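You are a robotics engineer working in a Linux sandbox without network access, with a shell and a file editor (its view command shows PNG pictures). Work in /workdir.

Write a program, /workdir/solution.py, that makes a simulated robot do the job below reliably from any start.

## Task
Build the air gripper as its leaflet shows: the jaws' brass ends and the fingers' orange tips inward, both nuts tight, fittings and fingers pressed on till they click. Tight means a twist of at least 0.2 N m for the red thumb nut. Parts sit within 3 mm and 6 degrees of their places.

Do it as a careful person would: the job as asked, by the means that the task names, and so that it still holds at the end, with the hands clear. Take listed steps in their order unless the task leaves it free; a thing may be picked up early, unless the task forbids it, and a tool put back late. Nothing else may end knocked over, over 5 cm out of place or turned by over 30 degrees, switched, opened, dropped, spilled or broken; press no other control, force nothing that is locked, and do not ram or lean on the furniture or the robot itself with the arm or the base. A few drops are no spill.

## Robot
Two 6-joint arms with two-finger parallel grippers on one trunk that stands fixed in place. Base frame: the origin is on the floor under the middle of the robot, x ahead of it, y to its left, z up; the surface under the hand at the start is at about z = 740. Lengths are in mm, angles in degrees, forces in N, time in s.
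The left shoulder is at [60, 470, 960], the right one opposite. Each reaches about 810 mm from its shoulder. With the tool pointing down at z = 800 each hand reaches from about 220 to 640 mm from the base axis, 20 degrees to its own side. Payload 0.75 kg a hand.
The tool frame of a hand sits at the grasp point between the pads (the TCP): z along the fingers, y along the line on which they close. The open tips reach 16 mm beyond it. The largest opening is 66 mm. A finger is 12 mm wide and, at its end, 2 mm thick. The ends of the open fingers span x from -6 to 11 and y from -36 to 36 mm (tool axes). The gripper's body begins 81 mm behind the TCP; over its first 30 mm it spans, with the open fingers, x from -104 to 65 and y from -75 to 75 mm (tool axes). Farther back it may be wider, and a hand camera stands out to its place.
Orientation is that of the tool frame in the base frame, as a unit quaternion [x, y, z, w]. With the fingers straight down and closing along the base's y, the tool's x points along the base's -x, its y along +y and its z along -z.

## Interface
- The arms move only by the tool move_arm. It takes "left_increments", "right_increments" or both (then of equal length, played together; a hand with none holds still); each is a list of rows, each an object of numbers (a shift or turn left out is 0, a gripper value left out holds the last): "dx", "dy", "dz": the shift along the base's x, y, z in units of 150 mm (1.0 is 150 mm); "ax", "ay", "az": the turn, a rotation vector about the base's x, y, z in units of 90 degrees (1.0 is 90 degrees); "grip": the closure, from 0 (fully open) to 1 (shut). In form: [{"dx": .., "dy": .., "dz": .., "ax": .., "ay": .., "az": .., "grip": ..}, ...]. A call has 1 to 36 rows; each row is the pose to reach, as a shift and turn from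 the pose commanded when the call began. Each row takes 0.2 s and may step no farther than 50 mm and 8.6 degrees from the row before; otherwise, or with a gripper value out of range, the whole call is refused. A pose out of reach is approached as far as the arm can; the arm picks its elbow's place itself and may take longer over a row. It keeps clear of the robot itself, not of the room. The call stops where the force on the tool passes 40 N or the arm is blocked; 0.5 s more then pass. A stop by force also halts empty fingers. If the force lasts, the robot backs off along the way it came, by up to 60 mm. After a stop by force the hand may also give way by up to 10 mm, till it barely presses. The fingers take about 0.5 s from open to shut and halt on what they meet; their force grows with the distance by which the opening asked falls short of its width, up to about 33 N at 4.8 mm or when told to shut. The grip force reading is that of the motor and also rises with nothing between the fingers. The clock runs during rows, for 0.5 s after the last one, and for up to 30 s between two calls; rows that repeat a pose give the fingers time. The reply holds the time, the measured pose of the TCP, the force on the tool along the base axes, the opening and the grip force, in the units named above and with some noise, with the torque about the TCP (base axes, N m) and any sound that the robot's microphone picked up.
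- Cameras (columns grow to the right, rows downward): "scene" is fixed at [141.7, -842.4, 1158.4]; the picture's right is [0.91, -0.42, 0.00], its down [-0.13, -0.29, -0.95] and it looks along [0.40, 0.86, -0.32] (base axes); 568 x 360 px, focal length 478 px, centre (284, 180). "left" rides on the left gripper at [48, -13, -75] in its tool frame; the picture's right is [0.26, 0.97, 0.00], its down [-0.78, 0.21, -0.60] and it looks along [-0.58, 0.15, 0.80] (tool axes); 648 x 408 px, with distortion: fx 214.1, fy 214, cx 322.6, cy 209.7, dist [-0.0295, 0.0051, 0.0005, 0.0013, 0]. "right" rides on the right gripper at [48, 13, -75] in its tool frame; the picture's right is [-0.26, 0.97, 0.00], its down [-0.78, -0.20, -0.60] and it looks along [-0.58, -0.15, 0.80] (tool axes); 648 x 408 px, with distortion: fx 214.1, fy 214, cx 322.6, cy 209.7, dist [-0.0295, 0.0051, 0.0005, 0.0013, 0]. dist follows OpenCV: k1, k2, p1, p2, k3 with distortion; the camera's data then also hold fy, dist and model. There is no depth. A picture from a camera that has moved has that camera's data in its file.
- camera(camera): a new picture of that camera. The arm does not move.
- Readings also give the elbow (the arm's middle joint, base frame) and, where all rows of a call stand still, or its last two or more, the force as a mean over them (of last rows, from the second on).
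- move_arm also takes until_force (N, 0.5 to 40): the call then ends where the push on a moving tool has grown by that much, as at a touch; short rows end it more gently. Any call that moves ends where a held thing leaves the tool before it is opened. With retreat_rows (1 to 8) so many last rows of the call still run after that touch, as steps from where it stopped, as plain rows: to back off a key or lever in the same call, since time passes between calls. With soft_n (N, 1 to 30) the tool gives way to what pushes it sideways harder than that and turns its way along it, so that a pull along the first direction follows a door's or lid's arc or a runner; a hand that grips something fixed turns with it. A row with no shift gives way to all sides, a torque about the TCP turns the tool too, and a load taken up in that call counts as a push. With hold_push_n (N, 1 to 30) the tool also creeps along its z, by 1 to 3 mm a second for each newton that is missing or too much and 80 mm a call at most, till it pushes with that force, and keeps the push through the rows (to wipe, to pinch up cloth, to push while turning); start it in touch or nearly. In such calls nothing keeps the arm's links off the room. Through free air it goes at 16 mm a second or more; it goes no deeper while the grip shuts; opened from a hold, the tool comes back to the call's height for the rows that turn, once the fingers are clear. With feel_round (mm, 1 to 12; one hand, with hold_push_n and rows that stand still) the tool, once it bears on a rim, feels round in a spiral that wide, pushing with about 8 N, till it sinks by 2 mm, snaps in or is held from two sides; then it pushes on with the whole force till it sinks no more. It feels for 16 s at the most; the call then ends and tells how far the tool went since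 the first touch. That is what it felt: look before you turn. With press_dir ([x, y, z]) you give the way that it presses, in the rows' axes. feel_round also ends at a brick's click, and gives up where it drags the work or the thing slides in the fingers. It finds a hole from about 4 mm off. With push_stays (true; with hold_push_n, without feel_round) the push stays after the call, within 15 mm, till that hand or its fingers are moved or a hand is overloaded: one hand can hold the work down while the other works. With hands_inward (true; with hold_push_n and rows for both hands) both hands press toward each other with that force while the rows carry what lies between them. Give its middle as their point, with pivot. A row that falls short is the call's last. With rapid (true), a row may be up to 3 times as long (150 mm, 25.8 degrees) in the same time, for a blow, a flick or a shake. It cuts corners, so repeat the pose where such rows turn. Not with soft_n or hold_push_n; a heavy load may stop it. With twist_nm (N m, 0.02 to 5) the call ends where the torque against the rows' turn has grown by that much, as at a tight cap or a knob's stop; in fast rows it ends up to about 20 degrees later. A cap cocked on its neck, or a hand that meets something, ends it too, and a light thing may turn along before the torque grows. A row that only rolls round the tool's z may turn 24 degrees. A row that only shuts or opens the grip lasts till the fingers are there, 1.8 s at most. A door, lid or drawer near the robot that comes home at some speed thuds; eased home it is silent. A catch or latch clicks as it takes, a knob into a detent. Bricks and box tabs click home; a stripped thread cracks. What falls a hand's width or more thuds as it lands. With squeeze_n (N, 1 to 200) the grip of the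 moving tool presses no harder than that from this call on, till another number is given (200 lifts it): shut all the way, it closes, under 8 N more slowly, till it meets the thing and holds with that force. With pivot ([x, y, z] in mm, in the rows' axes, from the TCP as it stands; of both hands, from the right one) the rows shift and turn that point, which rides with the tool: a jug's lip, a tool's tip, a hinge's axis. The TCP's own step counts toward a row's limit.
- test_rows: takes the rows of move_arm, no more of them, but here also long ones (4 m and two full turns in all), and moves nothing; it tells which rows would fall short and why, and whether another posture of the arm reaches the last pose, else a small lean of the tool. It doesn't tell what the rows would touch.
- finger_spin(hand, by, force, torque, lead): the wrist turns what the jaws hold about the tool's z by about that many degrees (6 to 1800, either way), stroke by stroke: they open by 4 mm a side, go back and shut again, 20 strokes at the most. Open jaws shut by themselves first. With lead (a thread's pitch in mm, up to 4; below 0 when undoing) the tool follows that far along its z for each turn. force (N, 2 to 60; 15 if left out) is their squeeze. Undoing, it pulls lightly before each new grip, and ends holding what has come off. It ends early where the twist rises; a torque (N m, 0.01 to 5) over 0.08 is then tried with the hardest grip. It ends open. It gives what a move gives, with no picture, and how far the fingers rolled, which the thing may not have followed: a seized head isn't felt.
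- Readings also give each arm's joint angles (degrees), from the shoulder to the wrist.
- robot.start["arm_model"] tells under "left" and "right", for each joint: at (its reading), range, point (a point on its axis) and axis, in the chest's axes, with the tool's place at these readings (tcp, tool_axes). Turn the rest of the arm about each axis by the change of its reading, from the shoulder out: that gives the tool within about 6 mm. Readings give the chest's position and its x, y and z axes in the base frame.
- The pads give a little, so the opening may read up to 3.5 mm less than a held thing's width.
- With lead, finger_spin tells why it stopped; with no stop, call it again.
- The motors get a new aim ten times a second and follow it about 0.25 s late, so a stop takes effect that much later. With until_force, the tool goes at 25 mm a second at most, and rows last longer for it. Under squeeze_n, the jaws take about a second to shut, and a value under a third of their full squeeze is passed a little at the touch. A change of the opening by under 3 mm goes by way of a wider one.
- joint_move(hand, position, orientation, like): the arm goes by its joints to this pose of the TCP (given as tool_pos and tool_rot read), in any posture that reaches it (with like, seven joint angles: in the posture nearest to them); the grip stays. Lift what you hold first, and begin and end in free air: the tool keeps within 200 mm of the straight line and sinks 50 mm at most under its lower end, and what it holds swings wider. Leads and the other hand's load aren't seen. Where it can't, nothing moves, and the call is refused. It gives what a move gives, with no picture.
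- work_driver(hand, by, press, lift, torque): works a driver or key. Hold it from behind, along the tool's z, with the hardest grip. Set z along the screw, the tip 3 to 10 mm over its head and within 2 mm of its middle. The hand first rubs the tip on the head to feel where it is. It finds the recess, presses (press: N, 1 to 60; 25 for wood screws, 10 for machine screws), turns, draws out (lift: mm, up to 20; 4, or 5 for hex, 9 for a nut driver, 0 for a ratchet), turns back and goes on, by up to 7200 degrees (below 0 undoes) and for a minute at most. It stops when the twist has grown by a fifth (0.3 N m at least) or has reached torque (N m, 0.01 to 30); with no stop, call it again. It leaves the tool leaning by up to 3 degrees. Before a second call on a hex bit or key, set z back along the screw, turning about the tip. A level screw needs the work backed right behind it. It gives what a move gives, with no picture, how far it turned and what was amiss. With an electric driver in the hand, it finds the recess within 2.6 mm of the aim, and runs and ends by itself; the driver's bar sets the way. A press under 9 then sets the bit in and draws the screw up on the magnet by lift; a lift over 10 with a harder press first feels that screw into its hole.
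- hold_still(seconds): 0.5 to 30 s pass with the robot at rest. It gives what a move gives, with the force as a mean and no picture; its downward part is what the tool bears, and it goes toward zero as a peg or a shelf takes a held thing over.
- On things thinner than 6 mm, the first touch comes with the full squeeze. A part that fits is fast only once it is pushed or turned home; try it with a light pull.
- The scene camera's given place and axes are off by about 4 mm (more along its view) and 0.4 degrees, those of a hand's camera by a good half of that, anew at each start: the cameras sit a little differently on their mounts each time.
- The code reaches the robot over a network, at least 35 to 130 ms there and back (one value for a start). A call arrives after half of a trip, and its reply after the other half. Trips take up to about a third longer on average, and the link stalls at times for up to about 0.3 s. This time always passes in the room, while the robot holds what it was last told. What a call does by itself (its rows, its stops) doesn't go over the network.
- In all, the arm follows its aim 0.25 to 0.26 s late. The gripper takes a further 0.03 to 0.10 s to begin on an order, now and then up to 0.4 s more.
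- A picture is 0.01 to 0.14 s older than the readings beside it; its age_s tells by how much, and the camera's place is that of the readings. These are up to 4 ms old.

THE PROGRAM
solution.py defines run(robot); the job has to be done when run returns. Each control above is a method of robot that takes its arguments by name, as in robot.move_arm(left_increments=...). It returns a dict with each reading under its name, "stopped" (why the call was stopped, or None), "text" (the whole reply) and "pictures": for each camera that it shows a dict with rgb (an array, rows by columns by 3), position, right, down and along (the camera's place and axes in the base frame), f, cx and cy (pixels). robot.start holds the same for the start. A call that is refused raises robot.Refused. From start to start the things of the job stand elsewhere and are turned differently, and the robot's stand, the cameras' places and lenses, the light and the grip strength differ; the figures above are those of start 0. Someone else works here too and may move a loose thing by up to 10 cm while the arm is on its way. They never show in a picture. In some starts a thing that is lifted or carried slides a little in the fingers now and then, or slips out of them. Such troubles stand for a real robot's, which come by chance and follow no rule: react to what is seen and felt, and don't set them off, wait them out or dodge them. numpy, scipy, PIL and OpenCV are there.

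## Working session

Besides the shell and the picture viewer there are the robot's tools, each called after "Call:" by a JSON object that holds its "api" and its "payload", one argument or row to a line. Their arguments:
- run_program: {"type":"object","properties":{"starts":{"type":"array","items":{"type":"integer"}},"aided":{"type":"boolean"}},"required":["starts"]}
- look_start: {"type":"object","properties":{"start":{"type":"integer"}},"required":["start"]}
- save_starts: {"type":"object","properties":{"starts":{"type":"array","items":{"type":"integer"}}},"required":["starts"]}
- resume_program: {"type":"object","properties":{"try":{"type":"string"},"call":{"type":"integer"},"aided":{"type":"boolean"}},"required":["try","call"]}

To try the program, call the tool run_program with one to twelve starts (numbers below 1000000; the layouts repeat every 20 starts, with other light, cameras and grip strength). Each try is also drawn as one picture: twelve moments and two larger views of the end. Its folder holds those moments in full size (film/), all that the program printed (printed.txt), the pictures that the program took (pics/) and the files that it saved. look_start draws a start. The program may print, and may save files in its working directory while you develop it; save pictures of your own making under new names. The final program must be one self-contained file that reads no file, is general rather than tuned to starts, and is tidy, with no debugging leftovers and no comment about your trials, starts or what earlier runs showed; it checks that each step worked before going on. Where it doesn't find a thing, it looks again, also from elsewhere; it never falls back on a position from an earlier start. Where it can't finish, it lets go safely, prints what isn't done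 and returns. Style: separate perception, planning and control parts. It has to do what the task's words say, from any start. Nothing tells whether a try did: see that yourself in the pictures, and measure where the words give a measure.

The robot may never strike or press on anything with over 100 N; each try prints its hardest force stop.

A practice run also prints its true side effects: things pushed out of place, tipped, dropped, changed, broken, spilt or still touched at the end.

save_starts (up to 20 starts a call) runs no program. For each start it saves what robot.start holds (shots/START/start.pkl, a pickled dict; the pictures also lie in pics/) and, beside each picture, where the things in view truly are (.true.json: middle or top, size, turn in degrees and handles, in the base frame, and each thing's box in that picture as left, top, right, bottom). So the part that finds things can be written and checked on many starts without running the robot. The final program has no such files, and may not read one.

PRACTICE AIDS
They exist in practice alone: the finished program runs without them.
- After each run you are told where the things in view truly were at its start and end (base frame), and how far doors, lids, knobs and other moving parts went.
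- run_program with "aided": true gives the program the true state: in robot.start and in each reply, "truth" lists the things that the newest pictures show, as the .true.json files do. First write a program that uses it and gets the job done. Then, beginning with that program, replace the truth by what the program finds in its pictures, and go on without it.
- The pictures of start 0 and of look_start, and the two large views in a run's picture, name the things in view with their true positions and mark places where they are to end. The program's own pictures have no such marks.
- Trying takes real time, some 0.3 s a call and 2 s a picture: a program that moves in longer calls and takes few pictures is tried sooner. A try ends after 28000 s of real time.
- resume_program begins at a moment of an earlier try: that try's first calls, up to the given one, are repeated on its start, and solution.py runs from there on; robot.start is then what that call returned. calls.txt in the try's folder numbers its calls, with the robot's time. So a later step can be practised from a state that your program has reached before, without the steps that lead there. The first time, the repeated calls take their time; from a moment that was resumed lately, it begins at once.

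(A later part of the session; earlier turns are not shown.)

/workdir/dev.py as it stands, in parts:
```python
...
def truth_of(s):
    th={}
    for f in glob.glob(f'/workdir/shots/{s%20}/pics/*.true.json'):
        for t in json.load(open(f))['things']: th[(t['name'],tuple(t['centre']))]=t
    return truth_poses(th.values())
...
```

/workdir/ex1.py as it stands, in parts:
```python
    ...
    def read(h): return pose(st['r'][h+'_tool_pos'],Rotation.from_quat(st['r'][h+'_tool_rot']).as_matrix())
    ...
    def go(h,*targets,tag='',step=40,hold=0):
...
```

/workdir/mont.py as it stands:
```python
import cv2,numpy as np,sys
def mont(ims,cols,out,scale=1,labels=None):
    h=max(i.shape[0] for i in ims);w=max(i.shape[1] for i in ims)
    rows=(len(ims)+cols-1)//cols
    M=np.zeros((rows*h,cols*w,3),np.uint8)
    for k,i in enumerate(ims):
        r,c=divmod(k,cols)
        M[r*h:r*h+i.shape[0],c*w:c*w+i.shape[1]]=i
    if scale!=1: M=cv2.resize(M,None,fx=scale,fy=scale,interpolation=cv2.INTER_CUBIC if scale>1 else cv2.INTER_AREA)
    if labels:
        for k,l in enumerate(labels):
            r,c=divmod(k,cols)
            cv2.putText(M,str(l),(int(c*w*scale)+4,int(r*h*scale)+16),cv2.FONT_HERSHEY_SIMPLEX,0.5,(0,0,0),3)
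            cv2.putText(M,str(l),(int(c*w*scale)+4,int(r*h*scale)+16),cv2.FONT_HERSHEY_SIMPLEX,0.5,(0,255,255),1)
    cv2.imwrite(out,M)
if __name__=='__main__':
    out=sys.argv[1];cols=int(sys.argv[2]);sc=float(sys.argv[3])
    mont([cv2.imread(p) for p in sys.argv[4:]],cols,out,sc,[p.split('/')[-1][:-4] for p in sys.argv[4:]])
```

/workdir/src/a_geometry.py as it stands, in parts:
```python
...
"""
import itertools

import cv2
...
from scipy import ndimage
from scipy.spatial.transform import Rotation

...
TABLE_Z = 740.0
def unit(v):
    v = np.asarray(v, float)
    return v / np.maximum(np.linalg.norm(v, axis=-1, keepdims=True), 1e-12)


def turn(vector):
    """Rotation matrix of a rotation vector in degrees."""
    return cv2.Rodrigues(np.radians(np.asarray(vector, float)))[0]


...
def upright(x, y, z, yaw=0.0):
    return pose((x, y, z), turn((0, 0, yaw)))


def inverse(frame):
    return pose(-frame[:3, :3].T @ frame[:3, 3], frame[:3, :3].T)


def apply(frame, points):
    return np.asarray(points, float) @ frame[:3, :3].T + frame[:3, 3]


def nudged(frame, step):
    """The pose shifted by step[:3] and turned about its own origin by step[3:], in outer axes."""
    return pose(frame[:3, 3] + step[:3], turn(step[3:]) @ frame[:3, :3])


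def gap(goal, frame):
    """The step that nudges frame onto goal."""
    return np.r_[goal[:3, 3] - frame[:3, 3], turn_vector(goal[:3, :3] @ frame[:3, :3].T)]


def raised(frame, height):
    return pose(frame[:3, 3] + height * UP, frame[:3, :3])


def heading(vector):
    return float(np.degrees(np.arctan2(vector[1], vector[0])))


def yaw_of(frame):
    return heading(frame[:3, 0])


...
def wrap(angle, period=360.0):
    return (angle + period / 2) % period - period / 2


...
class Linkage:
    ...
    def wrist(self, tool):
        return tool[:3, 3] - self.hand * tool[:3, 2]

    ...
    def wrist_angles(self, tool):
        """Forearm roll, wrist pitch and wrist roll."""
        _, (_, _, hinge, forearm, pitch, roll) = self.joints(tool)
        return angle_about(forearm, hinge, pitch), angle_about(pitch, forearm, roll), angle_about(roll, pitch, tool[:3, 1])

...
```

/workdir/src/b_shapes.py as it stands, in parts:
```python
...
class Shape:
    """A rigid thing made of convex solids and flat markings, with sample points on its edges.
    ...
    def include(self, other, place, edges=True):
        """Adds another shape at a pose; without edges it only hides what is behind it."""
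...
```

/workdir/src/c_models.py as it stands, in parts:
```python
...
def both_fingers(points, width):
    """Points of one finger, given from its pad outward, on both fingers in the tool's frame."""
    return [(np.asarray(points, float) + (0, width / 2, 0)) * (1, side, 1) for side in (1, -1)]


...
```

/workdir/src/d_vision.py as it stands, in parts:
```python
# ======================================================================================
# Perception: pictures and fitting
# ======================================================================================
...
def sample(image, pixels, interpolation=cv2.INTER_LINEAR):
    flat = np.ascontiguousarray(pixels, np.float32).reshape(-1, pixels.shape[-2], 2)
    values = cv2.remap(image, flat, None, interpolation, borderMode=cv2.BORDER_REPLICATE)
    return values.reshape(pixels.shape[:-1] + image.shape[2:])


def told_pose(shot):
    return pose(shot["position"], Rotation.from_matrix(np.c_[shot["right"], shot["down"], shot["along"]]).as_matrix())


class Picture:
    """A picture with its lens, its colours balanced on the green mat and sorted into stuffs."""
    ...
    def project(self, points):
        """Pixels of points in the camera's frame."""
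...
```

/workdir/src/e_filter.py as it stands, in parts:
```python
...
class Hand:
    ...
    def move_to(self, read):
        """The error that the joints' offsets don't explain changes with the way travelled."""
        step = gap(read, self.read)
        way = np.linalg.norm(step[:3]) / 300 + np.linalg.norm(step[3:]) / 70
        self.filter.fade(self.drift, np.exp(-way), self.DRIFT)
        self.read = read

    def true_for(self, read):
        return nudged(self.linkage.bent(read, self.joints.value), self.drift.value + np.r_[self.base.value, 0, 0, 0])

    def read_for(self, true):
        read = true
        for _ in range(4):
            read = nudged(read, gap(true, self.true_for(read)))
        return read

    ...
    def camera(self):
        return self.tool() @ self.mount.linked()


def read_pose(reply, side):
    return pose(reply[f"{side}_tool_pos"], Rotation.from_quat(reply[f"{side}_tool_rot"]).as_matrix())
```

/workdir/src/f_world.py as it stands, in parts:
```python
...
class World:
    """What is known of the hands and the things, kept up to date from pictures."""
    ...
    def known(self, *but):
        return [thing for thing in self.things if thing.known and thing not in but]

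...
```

```bash
cd /workdir && python3 - <<'E'
import pickle
L=pickle.load(open('runs/004_start1/log.pkl','rb'))
print([(l[4]['left_grip_width'],l[4]['right_grip_width'],l[4]['right_grasp_force']) for l in L if l[0]=='cam' and l[2]=='fing'])
E
cat > src/g_planning.py <<'E'


# ======================================================================================
# Planning: room, reach and ways
# ======================================================================================

DOWN = np.diag([-1.0, 1.0, -1.0])
PINCH = np.array([PAD_X, 0.0, 13.0])
HAND_BOXES = [((-104, 65), (-75, 75), (-111, -81)), ((-104, 75), (-80, 80), (-200, -111)), ((30, 68), (-35, 35), (-90, -66))]


def tool_pose(pinch, yaw=0.0, lean=0.0):
    """The tool with its pads at a point, turned about the vertical, then leaning about the line they close on."""
    rotation = turn((0, 0, yaw)) @ turn((0, -lean, 0)) @ DOWN
    return pose(pinch - rotation @ PINCH, rotation)


class Hull:
    """A convex piece of the hand or its load, in the tool's frame, that is to keep a margin."""

    def __init__(self, points, margin=0.0):
        self.points, self.margin = np.asarray(points, float), margin
        self.planes = np.unique(ConvexHull(self.points).equations.round(4), axis=0)


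@functools.cache
def hand_hulls(width):
    hulls = [Hull(list(itertools.product(*box)), 5.0) for box in HAND_BOXES]
    for shape, margin in ((FINGER_BLADE, 0.0), (FINGER_KNUCKLE, 2.0)):
        hulls += [Hull(points, margin) for points in both_fingers(shape, width)]
    return hulls


@functools.cache
def wire_points(kind):
    """Points along all edges of a kind's solids."""
    points = []
    for _, corners in kind.shape.solids:
        lower, upper = np.split(corners[::max(1, len(corners) // 24)], 2)
        for starts, ends in ((lower, upper), (lower, np.roll(lower, 1, 0)), (upper, np.roll(upper, 1, 0))):
            for start, end in zip(starts, ends):
                points.append(np.linspace(start, end, int(np.linalg.norm(end - start) / 4) + 2))
    return np.concatenate(points)


class Room:
    """The table and the things on it, as obstacles."""

    FAR = 40.0

    def __init__(self, placed):
        """placed lists (kind, pose)."""
        self.points = np.concatenate([apply(place, wire_points(kind)) for kind, place in placed] + [np.zeros((0, 3))])
        shape = Shape()
        for kind, place in placed:
            shape.include(kind.shape, place, edges=False)
        self.planes = [planes for planes, _ in shape.solids]
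        self.low = np.array([corners.min(0) for _, corners in shape.solids]).reshape(-1, 3) - self.FAR
        self.high = np.array([corners.max(0) for _, corners in shape.solids]).reshape(-1, 3) + self.FAR

    def clearance(self, tool, hulls):
        """About the smallest distance between the hulls and the obstacles."""
        corners = apply(tool, np.concatenate([hull.points for hull in hulls]))
        margins = np.concatenate([np.full(len(hull.points), hull.margin) for hull in hulls])
        least = min(self.FAR, (corners[:, 2] - TABLE_Z - margins).min())
        near = ((corners[:, None] > self.low) & (corners[:, None] < self.high)).all(2)
        for index in np.flatnonzero(near.any(0)):
            planes, chosen = self.planes[index], near[:, index]
            least = min(least, ((corners[chosen] @ planes[:, :3].T - planes[:, 3]).max(1) - margins[chosen]).min())
        within = ((self.points > corners.min(0) - self.FAR) & (self.points < corners.max(0) + self.FAR)).all(1)
        points = apply(inverse(tool), self.points[within])
        for hull in hulls if len(points) else ():
            least = min(least, (points @ hull.planes[:, :3].T + hull.planes[:, 3]).max(1).min() - hull.margin)
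        return least


def strain(linkage, tool):
    """What a pose of the tool asks of an arm; infinite where it can't be taken."""
    slack = linkage.slack(tool)
    if slack < 4:
        return np.inf
    twist, pitch, roll = np.abs(linkage.wrist_angles(tool))
    if twist > 80 or not 14 < pitch < 115 or roll > 163:
        return np.inf
    return 0.04 * max(30 - slack, 0) ** 2 + 0.1 * twist + 0.03 * roll + 0.5 * max(30 - pitch, 0)


def within_reach(linkage, tool, slack=12.0):
    """The pose, drawn toward the shoulder on its level as far as it must be."""
    line = linkage.wrist(tool) - linkage.shoulder
    span = linkage.upper_arm + linkage.forearm - slack
    excess = np.linalg.norm(line[:2]) - np.sqrt(max(span ** 2 - line[2] ** 2, 0))
    return pose(tool[:3, 3] - max(excess, 0) * unit(line * (1, 1, 0)), tool[:3, :3])


def blend(linkage, start, end, share):
    """A pose between two others, on a way that keeps the wrist's roll within its range."""
    along = unit((1 - share) * start[:3, 2] + share * end[:3, 2])
    position = (1 - share) * start[:3, 3] + share * end[:3, 3]
    swing = np.cross(start[:3, 2], along)
    tool = pose(position, turn(unit(swing) * np.degrees(np.arcsin(np.linalg.norm(swing)))) @ start[:3, :3])
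    roll = (1 - share) * linkage.wrist_angles(start)[2] + share * linkage.wrist_angles(end)[2]
    return pose(position, turn(along * (roll - linkage.wrist_angles(tool)[2])) @ tool[:3, :3])


def leg(linkage, start, end, first=12.0, last=12.0, fastest=42.0):
    """Poses from one to another whose steps, in mm, grow from the first and shrink to the last."""
    step = gap(end, start)
    roll = abs(linkage.wrist_angles(end)[2] - linkage.wrist_angles(start)[2])
    swing = np.degrees(np.arccos(np.clip(start[:3, 2] @ end[:3, 2], -1, 1)))
    length = max(np.linalg.norm(step[:3]), 5.5 * max(np.linalg.norm(step[3:]), np.hypot(roll, swing)), 1e-3)
    marks = [0.0]
    while marks[-1] < length:
        marks.append(marks[-1] + min(fastest, first + 0.7 * marks[-1], last + 0.4 * (length - marks[-1])))
    if np.linalg.norm(step[3:]) < 10 and roll < 90:
        return [nudged(start, step * mark / marks[-1]) for mark in marks[1:]]
    return [blend(linkage, start, end, mark / marks[-1]) for mark in marks[1:-1]] + [end]


def way(linkage, room, hulls, start, goal):
    """Poses that lead clear of the room from the start to the goal and come down on it from above."""
    best = (-np.inf, None)
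    for height in (0, 800, 850, 900, 950, 1000):
        over_start = within_reach(linkage, raised(start, max(height - start[2, 3], 0)))
        over_goal = within_reach(linkage, raised(goal, max(height - goal[2, 3], 24)), 4.0)
        rise = leg(linkage, start, over_start, 20, 25) if height > start[2, 3] else []
        across = leg(linkage, over_start, over_goal, 25, 20)
        margin = min(room.clearance(raised(tool, -22), hulls) for tool in across[:-1] or across)
        best = max(best, (margin, rise + across + leg(linkage, over_goal, goal, 14, 4)), key=lambda option: option[0])
        if margin > 15:
            break
    return best[1]


# ======================================================================================
# Planning: grasps and seats
# ======================================================================================

class Hold:
    """How a kind of thing is pinched: the height on it, and its width for each turn of the hand on it."""

    def __init__(self, height, widths, leans=range(-40, 56, 5)):
        self.height, self.widths, self.leans = height, widths, leans


HOLDS = {
    "fitting": Hold(20, {0: 14}),
    "sensor": Hold(31, {0: 13}),
    "piston": Hold(24, {0: 12}),
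    "guide": Hold(8, {90: 48}, range(-25, 26, 5)),
    "jaw": Hold(21, {0: 12, 90: 12, 180: 12, 270: 12}),
    "cover": Hold(3, {90: 48}, range(-25, 26, 5)),
    "nut": Hold(19, {0: 25}),
    "finger": Hold(36, {90: 18.5, 270: 18.5}),
}
GRASP_PLAY, RELEASE_PLAY = 16.0, 8.0


class Seat:
    """Where a part belongs: on which thing, where on it, and how high above that its guidance begins."""

    def __init__(self, name, base, place, depth):
        self.name, self.base, self.place, self.depth = name, base, place, depth
        self.part = None

    @property
    def pose(self):
        base = self.base.part if isinstance(self.base, Seat) else self.base
        return base.pose @ self.place


def seats_in_order(body):
    """The leaflet's steps."""
    fittings = [Seat("fitting", body, pose((x, y, z - 11)), 11) for x, y, z in PORTS[::-1]]
    sensors = [Seat("sensor", body, pose((x, y, z - 24.5)), 24.5) for x, y, z in SENSOR_HOLES[::-1]]
    piston = Seat("piston", body, pose((0, 0, BLOCK_TOP - 20)), 20)
    guide = Seat("guide", body, pose((0, 0, BLOCK_TOP)), STUD_TOP - BLOCK_TOP)
    jaws = [Seat("jaw", guide, upright(0, side * 24.0, 4, 90 + 90 * side), 12) for side in (1, -1)]
    cover = Seat("cover", body, pose((0, 0, BLOCK_TOP + GUIDE_HEIGHT)), 19)
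    nuts = [Seat("nut", body, pose((0, side * STUD_Y, BLOCK_TOP + GUIDE_HEIGHT + COVER_HEIGHT)), 9) for side in (1, -1)]
    fingers = [Seat("finger", jaw, pose((0, 0, 18)), 13) for jaw in jaws]
    return [*fittings, *sensors, piston, guide, *jaws, cover, *nuts, *fingers]


class Plan:
    """One carrying of a thing: by which hand, the turn under which it is taken, the grasp on it and its goal."""

    def __init__(self, side, thing, spin, grasp, width, goal, cost):
        self.side, self.thing, self.spin, self.grasp, self.width, self.goal, self.cost = side, thing, spin, grasp, width, goal, cost
        self.to_seat = False


def spun(angle):
    return upright(0, 0, 0, angle)


class Planner:
    """Chooses grasps that serve both where a thing is and where it has to go."""

    def __init__(self, world):
        self.world = world

    def room(self, *but):
        return Room([(thing.kind, thing.pose) for thing in self.world.known(*but) if not thing.holder])

    def best_turn(self, side, room, places, grasp, opening, rise):
        """Among poses of a thing, the cost and index of the one that a hand serves best with that grasp."""
        linkage = self.world.hands[side].linkage
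        tools = [place @ grasp for place in places]
        costs = [strain(linkage, tool) if linkage.slack(raised(tool, rise)) > 3 else np.inf for tool in tools]
        best = (np.inf, None)
        for index in np.argsort(costs):
            if costs[index] >= best[0]:
                break
            clearance = min(room.clearance(raised(tools[index], height), hand_hulls(opening)) for height in (0, rise / 2))
            if clearance > 1.5:
                best = min(best, (costs[index] + 3 * max(5 - clearance, 0), index), key=lambda option: option[0])
        return best

    def carry(self, side, thing, goals, depth, leans=None):
        """The best plan for one hand to take the thing to one of the goal poses, or None."""
        kind, hold = thing.kind, HOLDS[thing.kind.name]
        room, room_there = self.room(), self.room(thing)
        starts = [thing.pose @ spun(angle) for angle in kind.turns]
        best = None
        for lean in sorted(leans or hold.leans, key=abs):
            for yaw, width in hold.widths.items():
                if best and best.cost <= abs(lean):
                    return best
                grasp = tool_pose((0, 0, hold.height), yaw, lean)
                take, spin = self.best_turn(side, room, starts, grasp, min(width + GRASP_PLAY, OPEN_WIDTH), 35)
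                if spin is None:
                    continue
                put, goal = self.best_turn(side, room_there, goals, grasp, width + RELEASE_PLAY, depth + 15)
                if goal is not None and (not best or abs(lean) + take + put < best.cost):
                    best = Plan(side, thing, kind.turns[spin], grasp, width, goals[goal], abs(lean) + take + put)
        return best

    def to_seat(self, thing, seat):
        goals = [seat.pose @ spun(angle) for angle in thing.kind.turns]
        plan = self.carry("right", thing, goals, seat.depth, range(-10, 11) if seat.name == "nut" else range(-25, 26, 5))
        if plan:
            plan.to_seat = True
        return plan

    def free_spots(self, thing, near):
        """Places on the mat with room round them, the best first."""
        points = self.room(thing).points
        spots = np.array(list(itertools.product(range(290, 461, 10), range(-380, 61, 10))), float)
        free = cKDTree(points[:, :2]).query(spots)[0] - thing.kind.radius
        costs = np.linalg.norm(spots - near, axis=1) + 4 * np.maximum(45 - free, 0) + 1000 * (free < 15)
        return spots[np.argsort(costs)]

    def to_mat(self, thing, seat):
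        """A plan that stands the thing where the right hand can take it to its seat."""
        plans = []
        for side, near in (("left", (330, -50)), ("right", (400, -240))):
            x, y = self.free_spots(thing, near)[0]
            if thing.kind.round:
                goals = [upright(x, y, TABLE_Z, angle) for angle in thing.kind.turns]
            else:
                goals = [upright(x, y, TABLE_Z, yaw_of(seat.pose) + angle) for angle in range(-180, 180, 30)]
            plans.append(self.carry(side, thing, goals, 0))
        return min(filter(None, plans), key=lambda plan: plan.cost, default=None)
E
python3 - <<'E'
s=open('/workdir/src/a_geometry.py').read()
s=s.replace('import itertools\n','import functools\nimport itertools\n').replace('from scipy.spatial.transform','from scipy.spatial import ConvexHull, cKDTree\nfrom scipy.spatial.transform')
open('/workdir/src/a_geometry.py','w').write(s)
E
cat > t4.py <<'E'
from dev import *
def world_of(s):
    st=pickle.load(open(f'shots/{s}/start.pkl','rb'));W=World(st);tr=truth_of(s)
    for n,T in tr+[('body',upright(525,-120,740)),('leaflet',upright(718,-105,740))]:
        t=[t for t in W.all(n) if not t.known][0];t.place.value=T;t.known=True
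    return W
def lean_of(p): return f"{p.side[0]}{np.degrees(np.arccos(-p.grasp[2,2]))*np.sign(p.grasp[2,0]):.0f}/{p.cost:.0f}"
if __name__=='__main__':
  for s in map(int,sys.argv[1:]):
    W=world_of(s);P=Planner(W);out=[];t0=time.time()
    for seat in seats_in_order(W.one('body')):
        c=[t for t in W.all(seat.name) if t.known and not t.seat]
        if not c: out.append(seat.name+' unknown');seat.part=W.one('body');continue
        t=c[0];txt=seat.name[:3]+':'
        for k in range(3):
            p=P.to_seat(t,seat) or P.to_mat(t,seat)
            if not p: txt+='FAIL';t.place.value=seat.pose;break
            txt+=lean_of(p)+('' if p.to_seat else '>');t.place.value=p.goal
            if p.to_seat: break
        t.seat=seat;seat.part=t;out.append(txt)
    print(s,' '.join(out),round(time.time()-t0))
E
(python3 t4.py 0 1 2 3 4 5 6 7 8 9 > /tmp/o1 2>&1 &  python3 t4.py 10 11 12 13 14 15 16 17 18 19 >/tmp/o2 2>&1; wait); cat /tmp/o1 /tmp/o2
```

```text
[(65.8, 66.2, 0.0), (45.7, 66.2, 0.1), (25.8, 66.2, 0.0), (13.2, 66.2, 0.2), (66.0, 66.2, 0.0), (66.0, 46.1, 0.1), (66.0, 26.2, 0.1), (66.0, 12.9, 0.2)]
0 fit:r-20/31 fit:l-5/5>r0/1 sen:r-25/66 sen:l-5/5>r0/6 pis:l-5/5>r0/0>r0/0> gui:r0/8 jaw:r5/35 jaw:r5/13 cov:r0/12 nut:r-10/29 nut:l-10/11>r0/0 fin:r-15/43 fin:r-15/29 9
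1 fit:r-25/33 fit:r25/65 sen:l-5/5>r-20/35 sen:l-5/5>r0/6 pis:l-5/5>r0/0>r0/0> gui:r0/8 jaw:FAIL jaw:r-10/18 cov:r0/12 nut:r-10/17 nut:l-5/5>r0/0 fin:FAIL fin:FAIL 8
2 fit:r-5/10 fit:r-20/29 sen:r-20/33 sen:r-25/49 pis:l0/3>r0/0>r0/0> gui:r0/7 jaw:r-20/49>r0/2 jaw:r5/14 cov:r0/11 nut:r-10/16 nut:r10/42 fin:r0/5 fin:r10/19 7
3 fit:r-25/33 fit:r-25/60 sen:l-5/5>r-20/35 sen:l-5/5>r0/6 pis:l-5/5>r0/0>r0/0> gui:r0/8 jaw:FAIL jaw:r5/42 cov:r0/12 nut:r-10/17 nut:l-5/5>r0/0 fin:r25/62 fin:FAIL 8
4 fit:r0/1 fit:r-10/11 sen:r-20/34 sen:r-15/27 pis:l-5/6>r0/0>r0/0> gui:r0/8 jaw:r-5/20 jaw:r-5/38 cov:r0/11 nut:r-10/16 nut:r-5/5 fin:r40/65>r0/5 fin:r10/19 9
5 fit:l-5/5>r0/1 fit:l-5/5>r0/1 sen:l-5/5>r15/35 sen:l-5/5>r0/6 pis:l-15/16>r0/0>r0/0> gui:r0/7 jaw:r0/5 jaw:r5/14 cov:r0/11 nut:l-5/5>r-10/16 nut:l-5/5>r0/0 fin:r25/60 fin:r25/56 11
6 fit:r-15/18 fit:r-25/47 sen:r-25/41 sen:l-5/5>r0/6 pis:l-5/5>r0/0>r0/0> gui:r0/8 jaw:r-20/38>r0/2 jaw:r-10/12>r5/13 cov:r0/11 nut:r-10/16 nut:l-5/5>r0/0 fin:FAIL fin:r10/37 9
7 fit:r-25/33 fit:l-5/5>r0/1 sen:l-5/5>r-20/35 sen:l-5/5>r0/6 pis:l-5/5>r0/0>r0/0> gui:r0/8 jaw:r10/24>r0/1 jaw:r25/43>r5/14 cov:r0/12 nut:r-10/28 nut:l-5/5>r0/0 fin:FAIL fin:FAIL 11
8 fit:r-15/23 fit:r-20/26 sen:l-5/5>r-20/35 sen:l-5/5>r0/6 pis:l-5/5>r0/0>r0/0> gui:r0/8 jaw:r0/4 jaw:r5/13 cov:r0/11 nut:r-10/16 nut:r-6/7 fin:r0/3 fin:FAIL 11
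9 fit:l-5/5>r0/1 fit:l-5/5>r0/1 sen:l-5/5>r-20/35 sen:l-5/5>r0/6 pis:l-15/15>r0/0>r0/0> gui:r0/8 jaw:r-30/49>r0/3 jaw:r5/13 cov:r0/12 nut:l-5/5>r-10/16 nut:l-10/10>r0/0 fin:FAIL fin:r-10/20 13
10 fit:r-10/12 fit:r-20/25 sen:r-25/40 sen:r25/70 pis:l-15/15>r0/0>r0/0> gui:r0/8 jaw:r0/12 jaw:r5/14 cov:r0/11 nut:r-10/16 nut:r-6/7 fin:FAIL fin:r20/41>r-10/19 8
11 fit:l-5/5>r0/1 fit:l-5/5>r0/1 sen:l-5/5>r-20/35 sen:l-5/5>r0/6 pis:l-5/5>r0/0>r0/0> gui:r0/8 jaw:r-15/22>r0/2 jaw:r5/13 cov:r0/11 nut:l-5/5>r-10/16 nut:l-10/11>r0/0 fin:r0/8 fin:r-10/19 12
12 fit:r-25/51 fit:l-10/12>r0/1 sen:l-5/5>r-20/35 sen:l-5/5>r0/6 pis:l-25/26>r0/0>r0/0> gui:r0/8 jaw:r0/5 jaw:r-10/17 cov:r0/12 nut:r10/47 nut:l-20/21>r0/0 fin:r-10/38 fin:r10/20 9
13 fit:r-10/16 fit:r-25/35 sen:r-25/40 sen:l-5/5>r0/6 pis:l-5/6>r0/0>r0/0> gui:r0/7 jaw:r0/10 jaw:r5/18 cov:r0/12 nut:r-10/17 nut:r-10/26 fin:r25/50 fin:FAIL 9
14 fit:r-25/32 fit:l-5/5>r0/1 sen:l-5/5>r-20/35 sen:l-5/5>r0/6 pis:l-5/5>r0/0>r0/0> gui:r0/6 jaw:r30/44>r0/2 jaw:r-5/31 cov:r0/11 nut:r-10/39 nut:l-5/5>r0/0 fin:FAIL fin:r-10/19 12
15 fit:r-25/32 fit:l-5/5>r0/1 sen:l-5/5>r-20/35 sen:l-5/5>r0/6 pis:l-5/5>r0/0>r0/0> gui:r0/8 jaw:r0/9 jaw:r-10/17 cov:r0/11 nut:r-10/17 nut:l-5/5>r0/0 fin:r25/59 fin:r-10/20 12
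16 fit:l-5/5>r0/1 fit:l-5/5>r0/1 sen:l-5/5>r-20/35 sen:l-5/5>r0/6 pis:l-15/17>r0/0>r0/0> gui:r0/8 jaw:FAIL jaw:r-10/18 cov:r0/11 nut:l-5/5>r-10/16 nut:l-5/8>r0/0 fin:r-15/40 fin:r10/19 9
17 fit:r-25/35 fit:l-5/5>r0/1 sen:l-5/5>r-20/35 sen:l-5/5>r0/6 pis:l-5/5>r0/0>r0/0> gui:r0/8 jaw:r-20/27>r0/2 jaw:r-10/17 cov:r0/12 nut:r10/45 nut:l-5/5>r0/0 fin:r-25/35 fin:FAIL 10
18 fit:r-10/12 fit:r-20/26 sen:r-20/33 sen:r-25/61 pis:l0/3>r0/0>r0/0> gui:r0/7 jaw:r-5/17 jaw:r-10/17 cov:r0/12 nut:r-10/17 nut:r-10/13 fin:r-15/24 fin:r40/66>r10/18 8
19 fit:l-5/5>r0/1 fit:l-5/5>r0/1 sen:l-5/5>r-20/35 sen:l-5/5>r0/6 pis:l-5/5>r0/0>r0/0> gui:r0/8 jaw:r0/5 jaw:FAIL cov:r0/12 nut:r10/44 nut:l-5/5>r0/0 fin:r0/4 fin:r10/19 11
```

```bash
cd /workdir && cat > t5.py <<'E'
from t4 import *
K=None
for s in range(20):
    W=world_of(s);K=W.hands['right'].linkage
    out=[]
    for t in W.all('jaw')+W.all('finger'):
        if not t.known: out.append('?');continue
        p=t.pose[:3,3];az=heading(p-K.shoulder);d=np.hypot(*(p-K.shoulder)[:2])
        if d>640: out.append(f"{t.kind.name}({p[0]:.0f},{p[1]:.0f}) d{d:.0f} rel{wrap(yaw_of(t.pose)-az):.0f}")
    print(s,' | '.join(out))
E
python3 t5.py
```

```text
0 
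1 jaw(624,-130) d658 rel152 | finger(677,-229) d663 rel-19 | finger(743,-330) d697 rel172
2 jaw(655,-167) d668 rel168
3 jaw(672,-149) d691 rel-179
4 finger(665,-163) d678 rel-42
5 finger(648,-213) d642 rel-31 | finger(676,-283) d643 rel147
6 jaw(669,-206) d664 rel178 | finger(678,-280) d647 rel-14
7 jaw(655,-207) d651 rel-55 | finger(655,-156) d673 rel-15 | finger(684,-253) d660 rel155
8 finger(686,-326) d642 rel166
9 jaw(682,-167) d692 rel170 | finger(620,-137) d652 rel-20
10 finger(695,-230) d679 rel-22
11 
12 
13 
14 jaw(658,-186) d662 rel133
15 
16 jaw(628,-129) d663 rel121
17 jaw(647,-209) d643 rel-168 | finger(691,-359) d640 rel174
18 finger(695,-305) d656 rel148
19 jaw(747,-270) d716 rel-28
```

```bash
cd /workdir && cat > src/h_control.py <<'E'


# ======================================================================================
# Control: one arm
# ======================================================================================

ROW_UNITS = np.array([150.0, 150, 150, 90, 90, 90])
ROW_KEYS = ("dx", "dy", "dz", "ax", "ay", "az")
MOST_ROWS = 34


class Arm:
    """Moves a hand to true poses.

    The joints have friction, so the tool only follows its orders closely while it sinks slowly. aim is
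    the reading at which such a descent would end for the present order; it is set anew after each one.
    """

    def __init__(self, robot, hand):
        self.robot, self.hand, self.side = robot, hand, hand.side
        self.aim = hand.read
        self.reply = robot.start
        self.opening = OPEN_WIDTH

    @property
    def tool(self):
        return self.hand.true_for(self.hand.read)

    @property
    def force(self):
        return np.array(self.reply[f"{self.side}_ft_force"])

    def heard(self, reply):
        self.reply = reply
        self.hand.move_to(read_pose(reply, self.side))
        self.hand.width = reply[f"{self.side}_grip_width"]
        return reply

    def play(self, aims, opening=None, **options):
        """Runs through the aims, in as many calls as it takes. Tells whether nothing stopped it."""
        if opening is not None:
            self.opening = float(np.clip(opening, 0, OPEN_WIDTH))
        aims = list(aims)
        while aims:
            steps = [gap(aim, self.aim) for aim in aims[:MOST_ROWS]]
            steps = list(itertools.takewhile(lambda step: np.linalg.norm(step[3:]) < 165, steps))
            rows = [dict(zip(ROW_KEYS, (step / ROW_UNITS).tolist()), grip=1 - self.opening / OPEN_WIDTH) for step in steps]
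            reply = self.heard(self.robot.move_arm(**{f"{self.side}_increments": rows}, **options))
            self.aim = aims[len(rows) - 1]
            del aims[:len(rows)]
            if reply["stopped"]:
                self.aim = self.hand.read
                return False
        return True

    def follow(self, tools, opening=None, **options):
        """Runs through true poses."""
        aims, last = [], self.aim
        for tool in tools:
            aim = self.hand.read_for(tool)
            step = gap(aim, last)
            count = int(max(np.linalg.norm(step[:3]) / 48, np.linalg.norm(step[3:]) / 8.4)) + 1
            aims += [nudged(last, step * (k + 1) / count) for k in range(count)]
            last = aim
        return self.play(aims, opening, **options)

    def glide(self, tool, pace=4.0, opening=None, **options):
        """Goes straight to a true pose, by about pace mm a row."""
        step = gap(self.hand.read_for(tool), self.aim)
        count = int(max(np.linalg.norm(step[:3]) / pace, np.linalg.norm(step[3:]) / min(0.5 * pace, 8))) + 1
        return self.play([nudged(self.aim, step * (k + 1) / count) for k in range(count)], opening, **options)

    def sink(self, tool, pace=4.0, opening=None):
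        """Comes down to a true pose through free air and takes the reading there as its aim."""
        before = self.hand.read[2, 3]
        free = self.glide(tool, pace, opening)
        self.settle(sank=self.hand.read[2, 3] < before - 1)
        return free

    def settle(self, sank=True):
        height = self.hand.read[2, 3] if sank else self.aim[2, 3]
        self.aim = pose((*self.hand.read[:2, 3], height), self.hand.read[:3, :3])

    def travel(self, room, goal, hulls, opening=None):
        start = self.hand.true_for(self.aim)
        free = self.follow(way(self.hand.linkage, room, hulls, start, goal), opening)
        self.settle()
        return free

    def lift(self, height, pace=9.0, opening=None):
        """Rises by about the height; the order goes farther, as the joints' friction turns round."""
        top = within_reach(self.hand.linkage, raised(self.hand.true_for(self.aim), height + 16), 3.0)
        return self.glide(top, pace, opening)

    def set_opening(self, opening, **options):
        return self.play([self.aim], opening, **options)
E
cat > devtail.py <<'E'


# ---- development only ----
import pickle as _pickle, time as _time, sys as _sys
np.set_printoptions(precision=1, suppress=True, linewidth=200)
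class _Tap:
    """Logs every call."""
    def __init__(self, robot):
        self.robot, self.start, self.Refused, self.log = robot, robot.start, robot.Refused, []
        self.notes = open('notes.txt', 'w'); self.t0 = _time.time(); self.file = open('log.pkl', 'wb'); self.calls = 0; self.time = 0
        _pickle.dump(('start', {}, robot.start), self.file)
    def __getattr__(self, name):
        def call(**kw):
            self.calls += 1
            r = getattr(self.robot, name)(**kw)
            _pickle.dump((name, kw, r), self.file); self.file.flush(); self.time = r.get('time', self.time); self.last = r
            extra = [l for l in r['text'].split('\n') if l and not l.startswith(('time', 'left', 'right', 'chest'))] if name != 'camera' else []
            if extra or r['stopped']: note('   !!', name, r['stopped'], extra)
            return r
        return call
def note(*a):
    print(f'[{_TAP.calls} {_TAP.time:.0f}s]', *a, file=_TAP.notes, flush=True)
def _tap(robot):
    global _TAP
    _TAP = _Tap(robot); return _TAP
E
cat > ex2.py <<'E'
def run(robot):
    robot=_tap(robot);W=World(robot.start);L,R=(Arm(robot,W.hands[s]) for s in ('left','right'));room=Room([])
    L.travel(room,tool_pose((250,330,1000)),hand_hulls(66))
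    for yaw,lean in ((-25,0),(20,0),(65,0),(110,0),(155,0)):
        R.travel(room,tool_pose((280,-540,980),yaw,lean),hand_hulls(66));robot.camera(camera='scene')
    for yaw in (0,90):
        R.travel(room,pose((420,-130,1080),turn((-80,0,0))@turn((0,0,yaw+90))@DOWN.copy()) if False else pose((420,-130,1080),turn((0,0,45))@turn((0,-85,0))@turn((0,0,yaw))@DOWN),hand_hulls(66))
        L.travel(room,pose((520,-10,1040),turn((0,0,-125))@turn((0,-70,0))@DOWN) if False else tool_pose((480,0,1080),-100,60),hand_hulls(66));robot.camera(camera='left')
E
cat src/*.py devtail.py ex2.py > solution.py
```

```text
(no output)
```

Call:
{"api": "run_program", "payload": {
  "starts": [0]
}}

```text
start 0: the program ran to its end; ended at 40 s after 18 calls; force stops 0; side effects: none; picture: runs/006_start0/film.png
truly, at the start (base frame, mm): gripper piston middle [534.0, 123.0, 773.0], turned 113.0 degrees; jaw guide middle [401.0, -202.0, 748.0], turned -78.0 degrees; blue cover plate middle [494.0, -328.0, 754.0], turned -81.0 degrees; sliding jaw middle [615.0, -205.0, 755.0], turned 96.0 degrees; yellow sensor middle [402.0, 127.0, 766.0], turned 113.0 degrees; sliding jaw middle [562.0, -351.0, 755.0], turned -63.0 degrees; yellow sensor middle [458.0, 150.0, 766.0], turned 113.0 degrees; gripper finger middle [637.0, -275.0, 766.0], turned -85.0 degrees; air fitting middle [424.0, 76.0, 761.0], turned 113.0 degrees; red thumb nut middle [445.0, 26.0, 769.0], turned 113.0 degrees; gripper finger middle [650.0, -369.0, 766.0], turned 85.0 degrees; air fitting middle [479.0, 100.0, 761.0], turned 113.0 degrees; red thumb nut middle [500.0, 49.0, 769.0], turned 113.0 degrees; kit board middle [479.0, 100.0, 752.0], turned -67.0 degrees; plate rest middle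 [494.0, -328.0, 746.0], turned -81.0 degrees
truly, at the end (base frame, mm): gripper piston middle [534.0, 123.0, 773.0], turned 113.0 degrees; jaw guide middle [401.0, -202.0, 748.0], turned -78.0 degrees; blue cover plate middle [494.0, -328.0, 754.0], turned -81.0 degrees; sliding jaw middle [615.0, -205.0, 755.0], turned 96.0 degrees; yellow sensor middle [402.0, 127.0, 766.0], turned 113.0 degrees; sliding jaw middle [562.0, -351.0, 755.0], turned -63.0 degrees; yellow sensor middle [458.0, 150.0, 766.0], turned 113.0 degrees; gripper finger middle [637.0, -275.0, 766.0], turned -85.0 degrees; air fitting middle [424.0, 76.0, 761.0], turned 113.0 degrees; red thumb nut middle [445.0, 26.0, 769.0], turned 113.0 degrees; gripper finger middle [650.0, -369.0, 766.0], turned 85.0 degrees; air fitting middle [479.0, 100.0, 761.0], turned 113.0 degrees; red thumb nut middle [500.0, 49.0, 769.0], turned 113.0 degrees; kit board middle [479.0, 100.0, 752.0], turned -67.0 degrees; plate rest middle [494.0, -328.0, 746.0], turned -81.0 degrees; gripper leaflet middle [812.0, -86.0, 873.0], turned -90.0 degrees
```

```bash
cd /workdir && cat runs/006_start0/notes.txt; python3 mont.py v/a.png 3 1.0 $(ls runs/006_start0/pics/*.png | grep -v /000_)
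```

```text
(no output)
```

View /workdir/v/a.png

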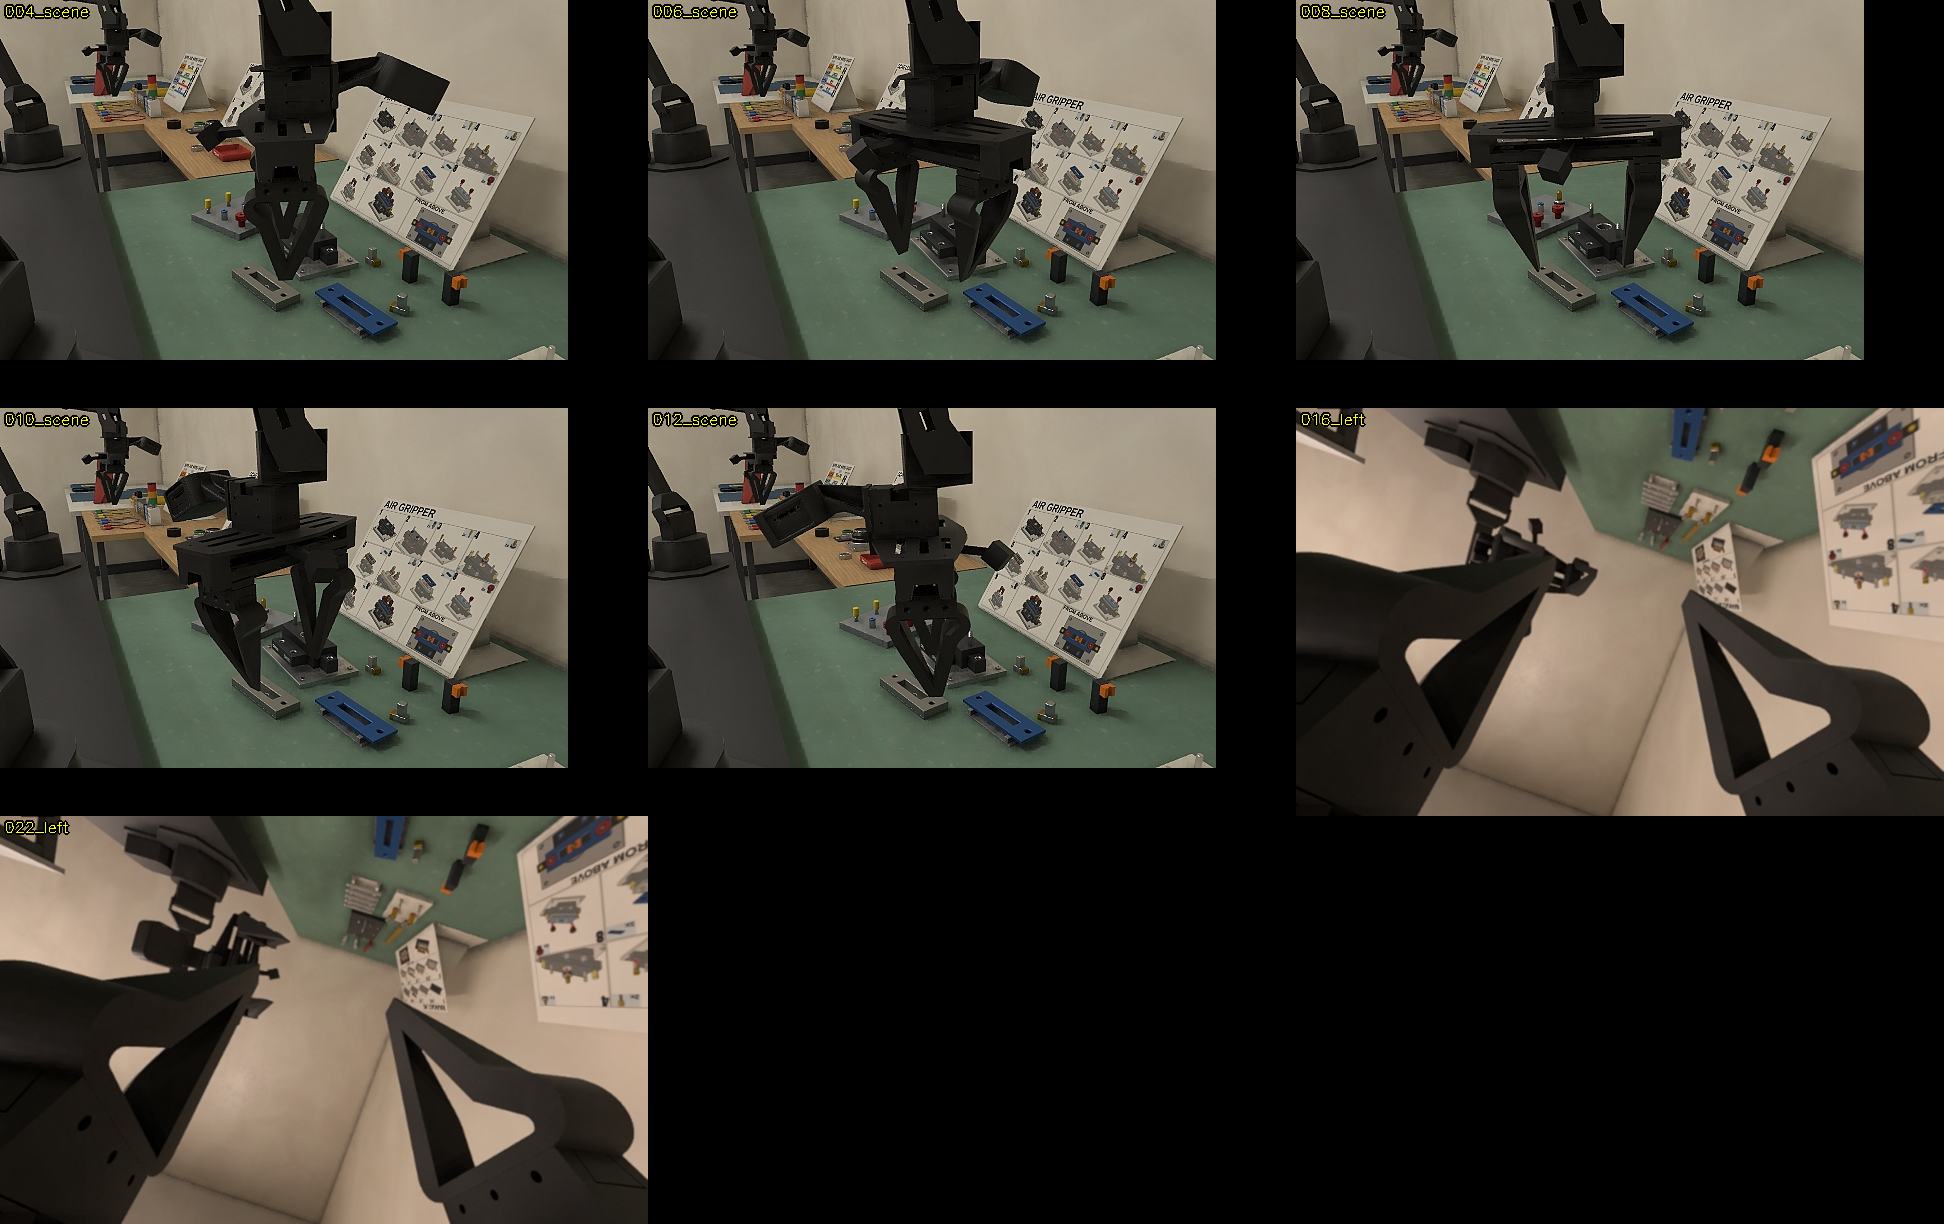

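```bash
cd /workdir && cat >> dev.py <<'E'
def load_log(d):
    out=[];f=open(f'/workdir/runs/{d}/log.pkl','rb')
    try:
        while True: out.append(pickle.load(f))
    except (EOFError,pickle.UnpicklingError): return out
E
cat > t6.py <<'E'
from dev import *
L=load_log('006_start0');ims=[]
S=[(L[i-1][2],l[2]['pictures']['scene']) for i,l in enumerate(L) if l[0]=='camera' and l[1]['camera']=='scene']
for k,plane in ((0,'x'),(4,'x'),(2,'y')):
    rd,shot=S[k];p=Picture(shot);T=inverse(told_pose(shot))@read_pose(rd,'right')
    u=np.arange(-130,130,.4);z=np.arange(-200,30,.4);U,Z=np.meshgrid(u,z)
    P=np.stack([U,0*U,Z],-1) if plane=='x' else np.stack([0*U+(0),U,Z],-1)
    im=sample(np.asarray(shot['rgb'],np.float32),p.project(apply(T,P)),cv2.INTER_CUBIC);im=(255*(im.clip(0,255)/255)**.5).astype(np.uint8)[:,:,::-1].copy()
    for a in range(-120,121,20): cv2.line(im,(int((a+130)/.4),0),(int((a+130)/.4),600),(0,255,255) if a==0 else (255,100,0),1);cv2.putText(im,str(a),(int((a+130)/.4),570),0,.4,(0,0,255))
    for a in range(-200,21,20): cv2.line(im,(0,int((a+200)/.4)),(700,int((a+200)/.4)),(0,255,255) if a==0 else (255,100,0),1);cv2.putText(im,str(a),(0,int((a+200)/.4)),0,.4,(0,0,255))
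    ims.append(im);print(inverse(T)[:3,3])
mont(ims,3,'v/a.png')
E
python3 t6.py
```

```text
[  -1.27 -331.35 -163.  ]
[   5.02  331.92 -166.88]
[ 335.52   -2.87 -166.23]
```

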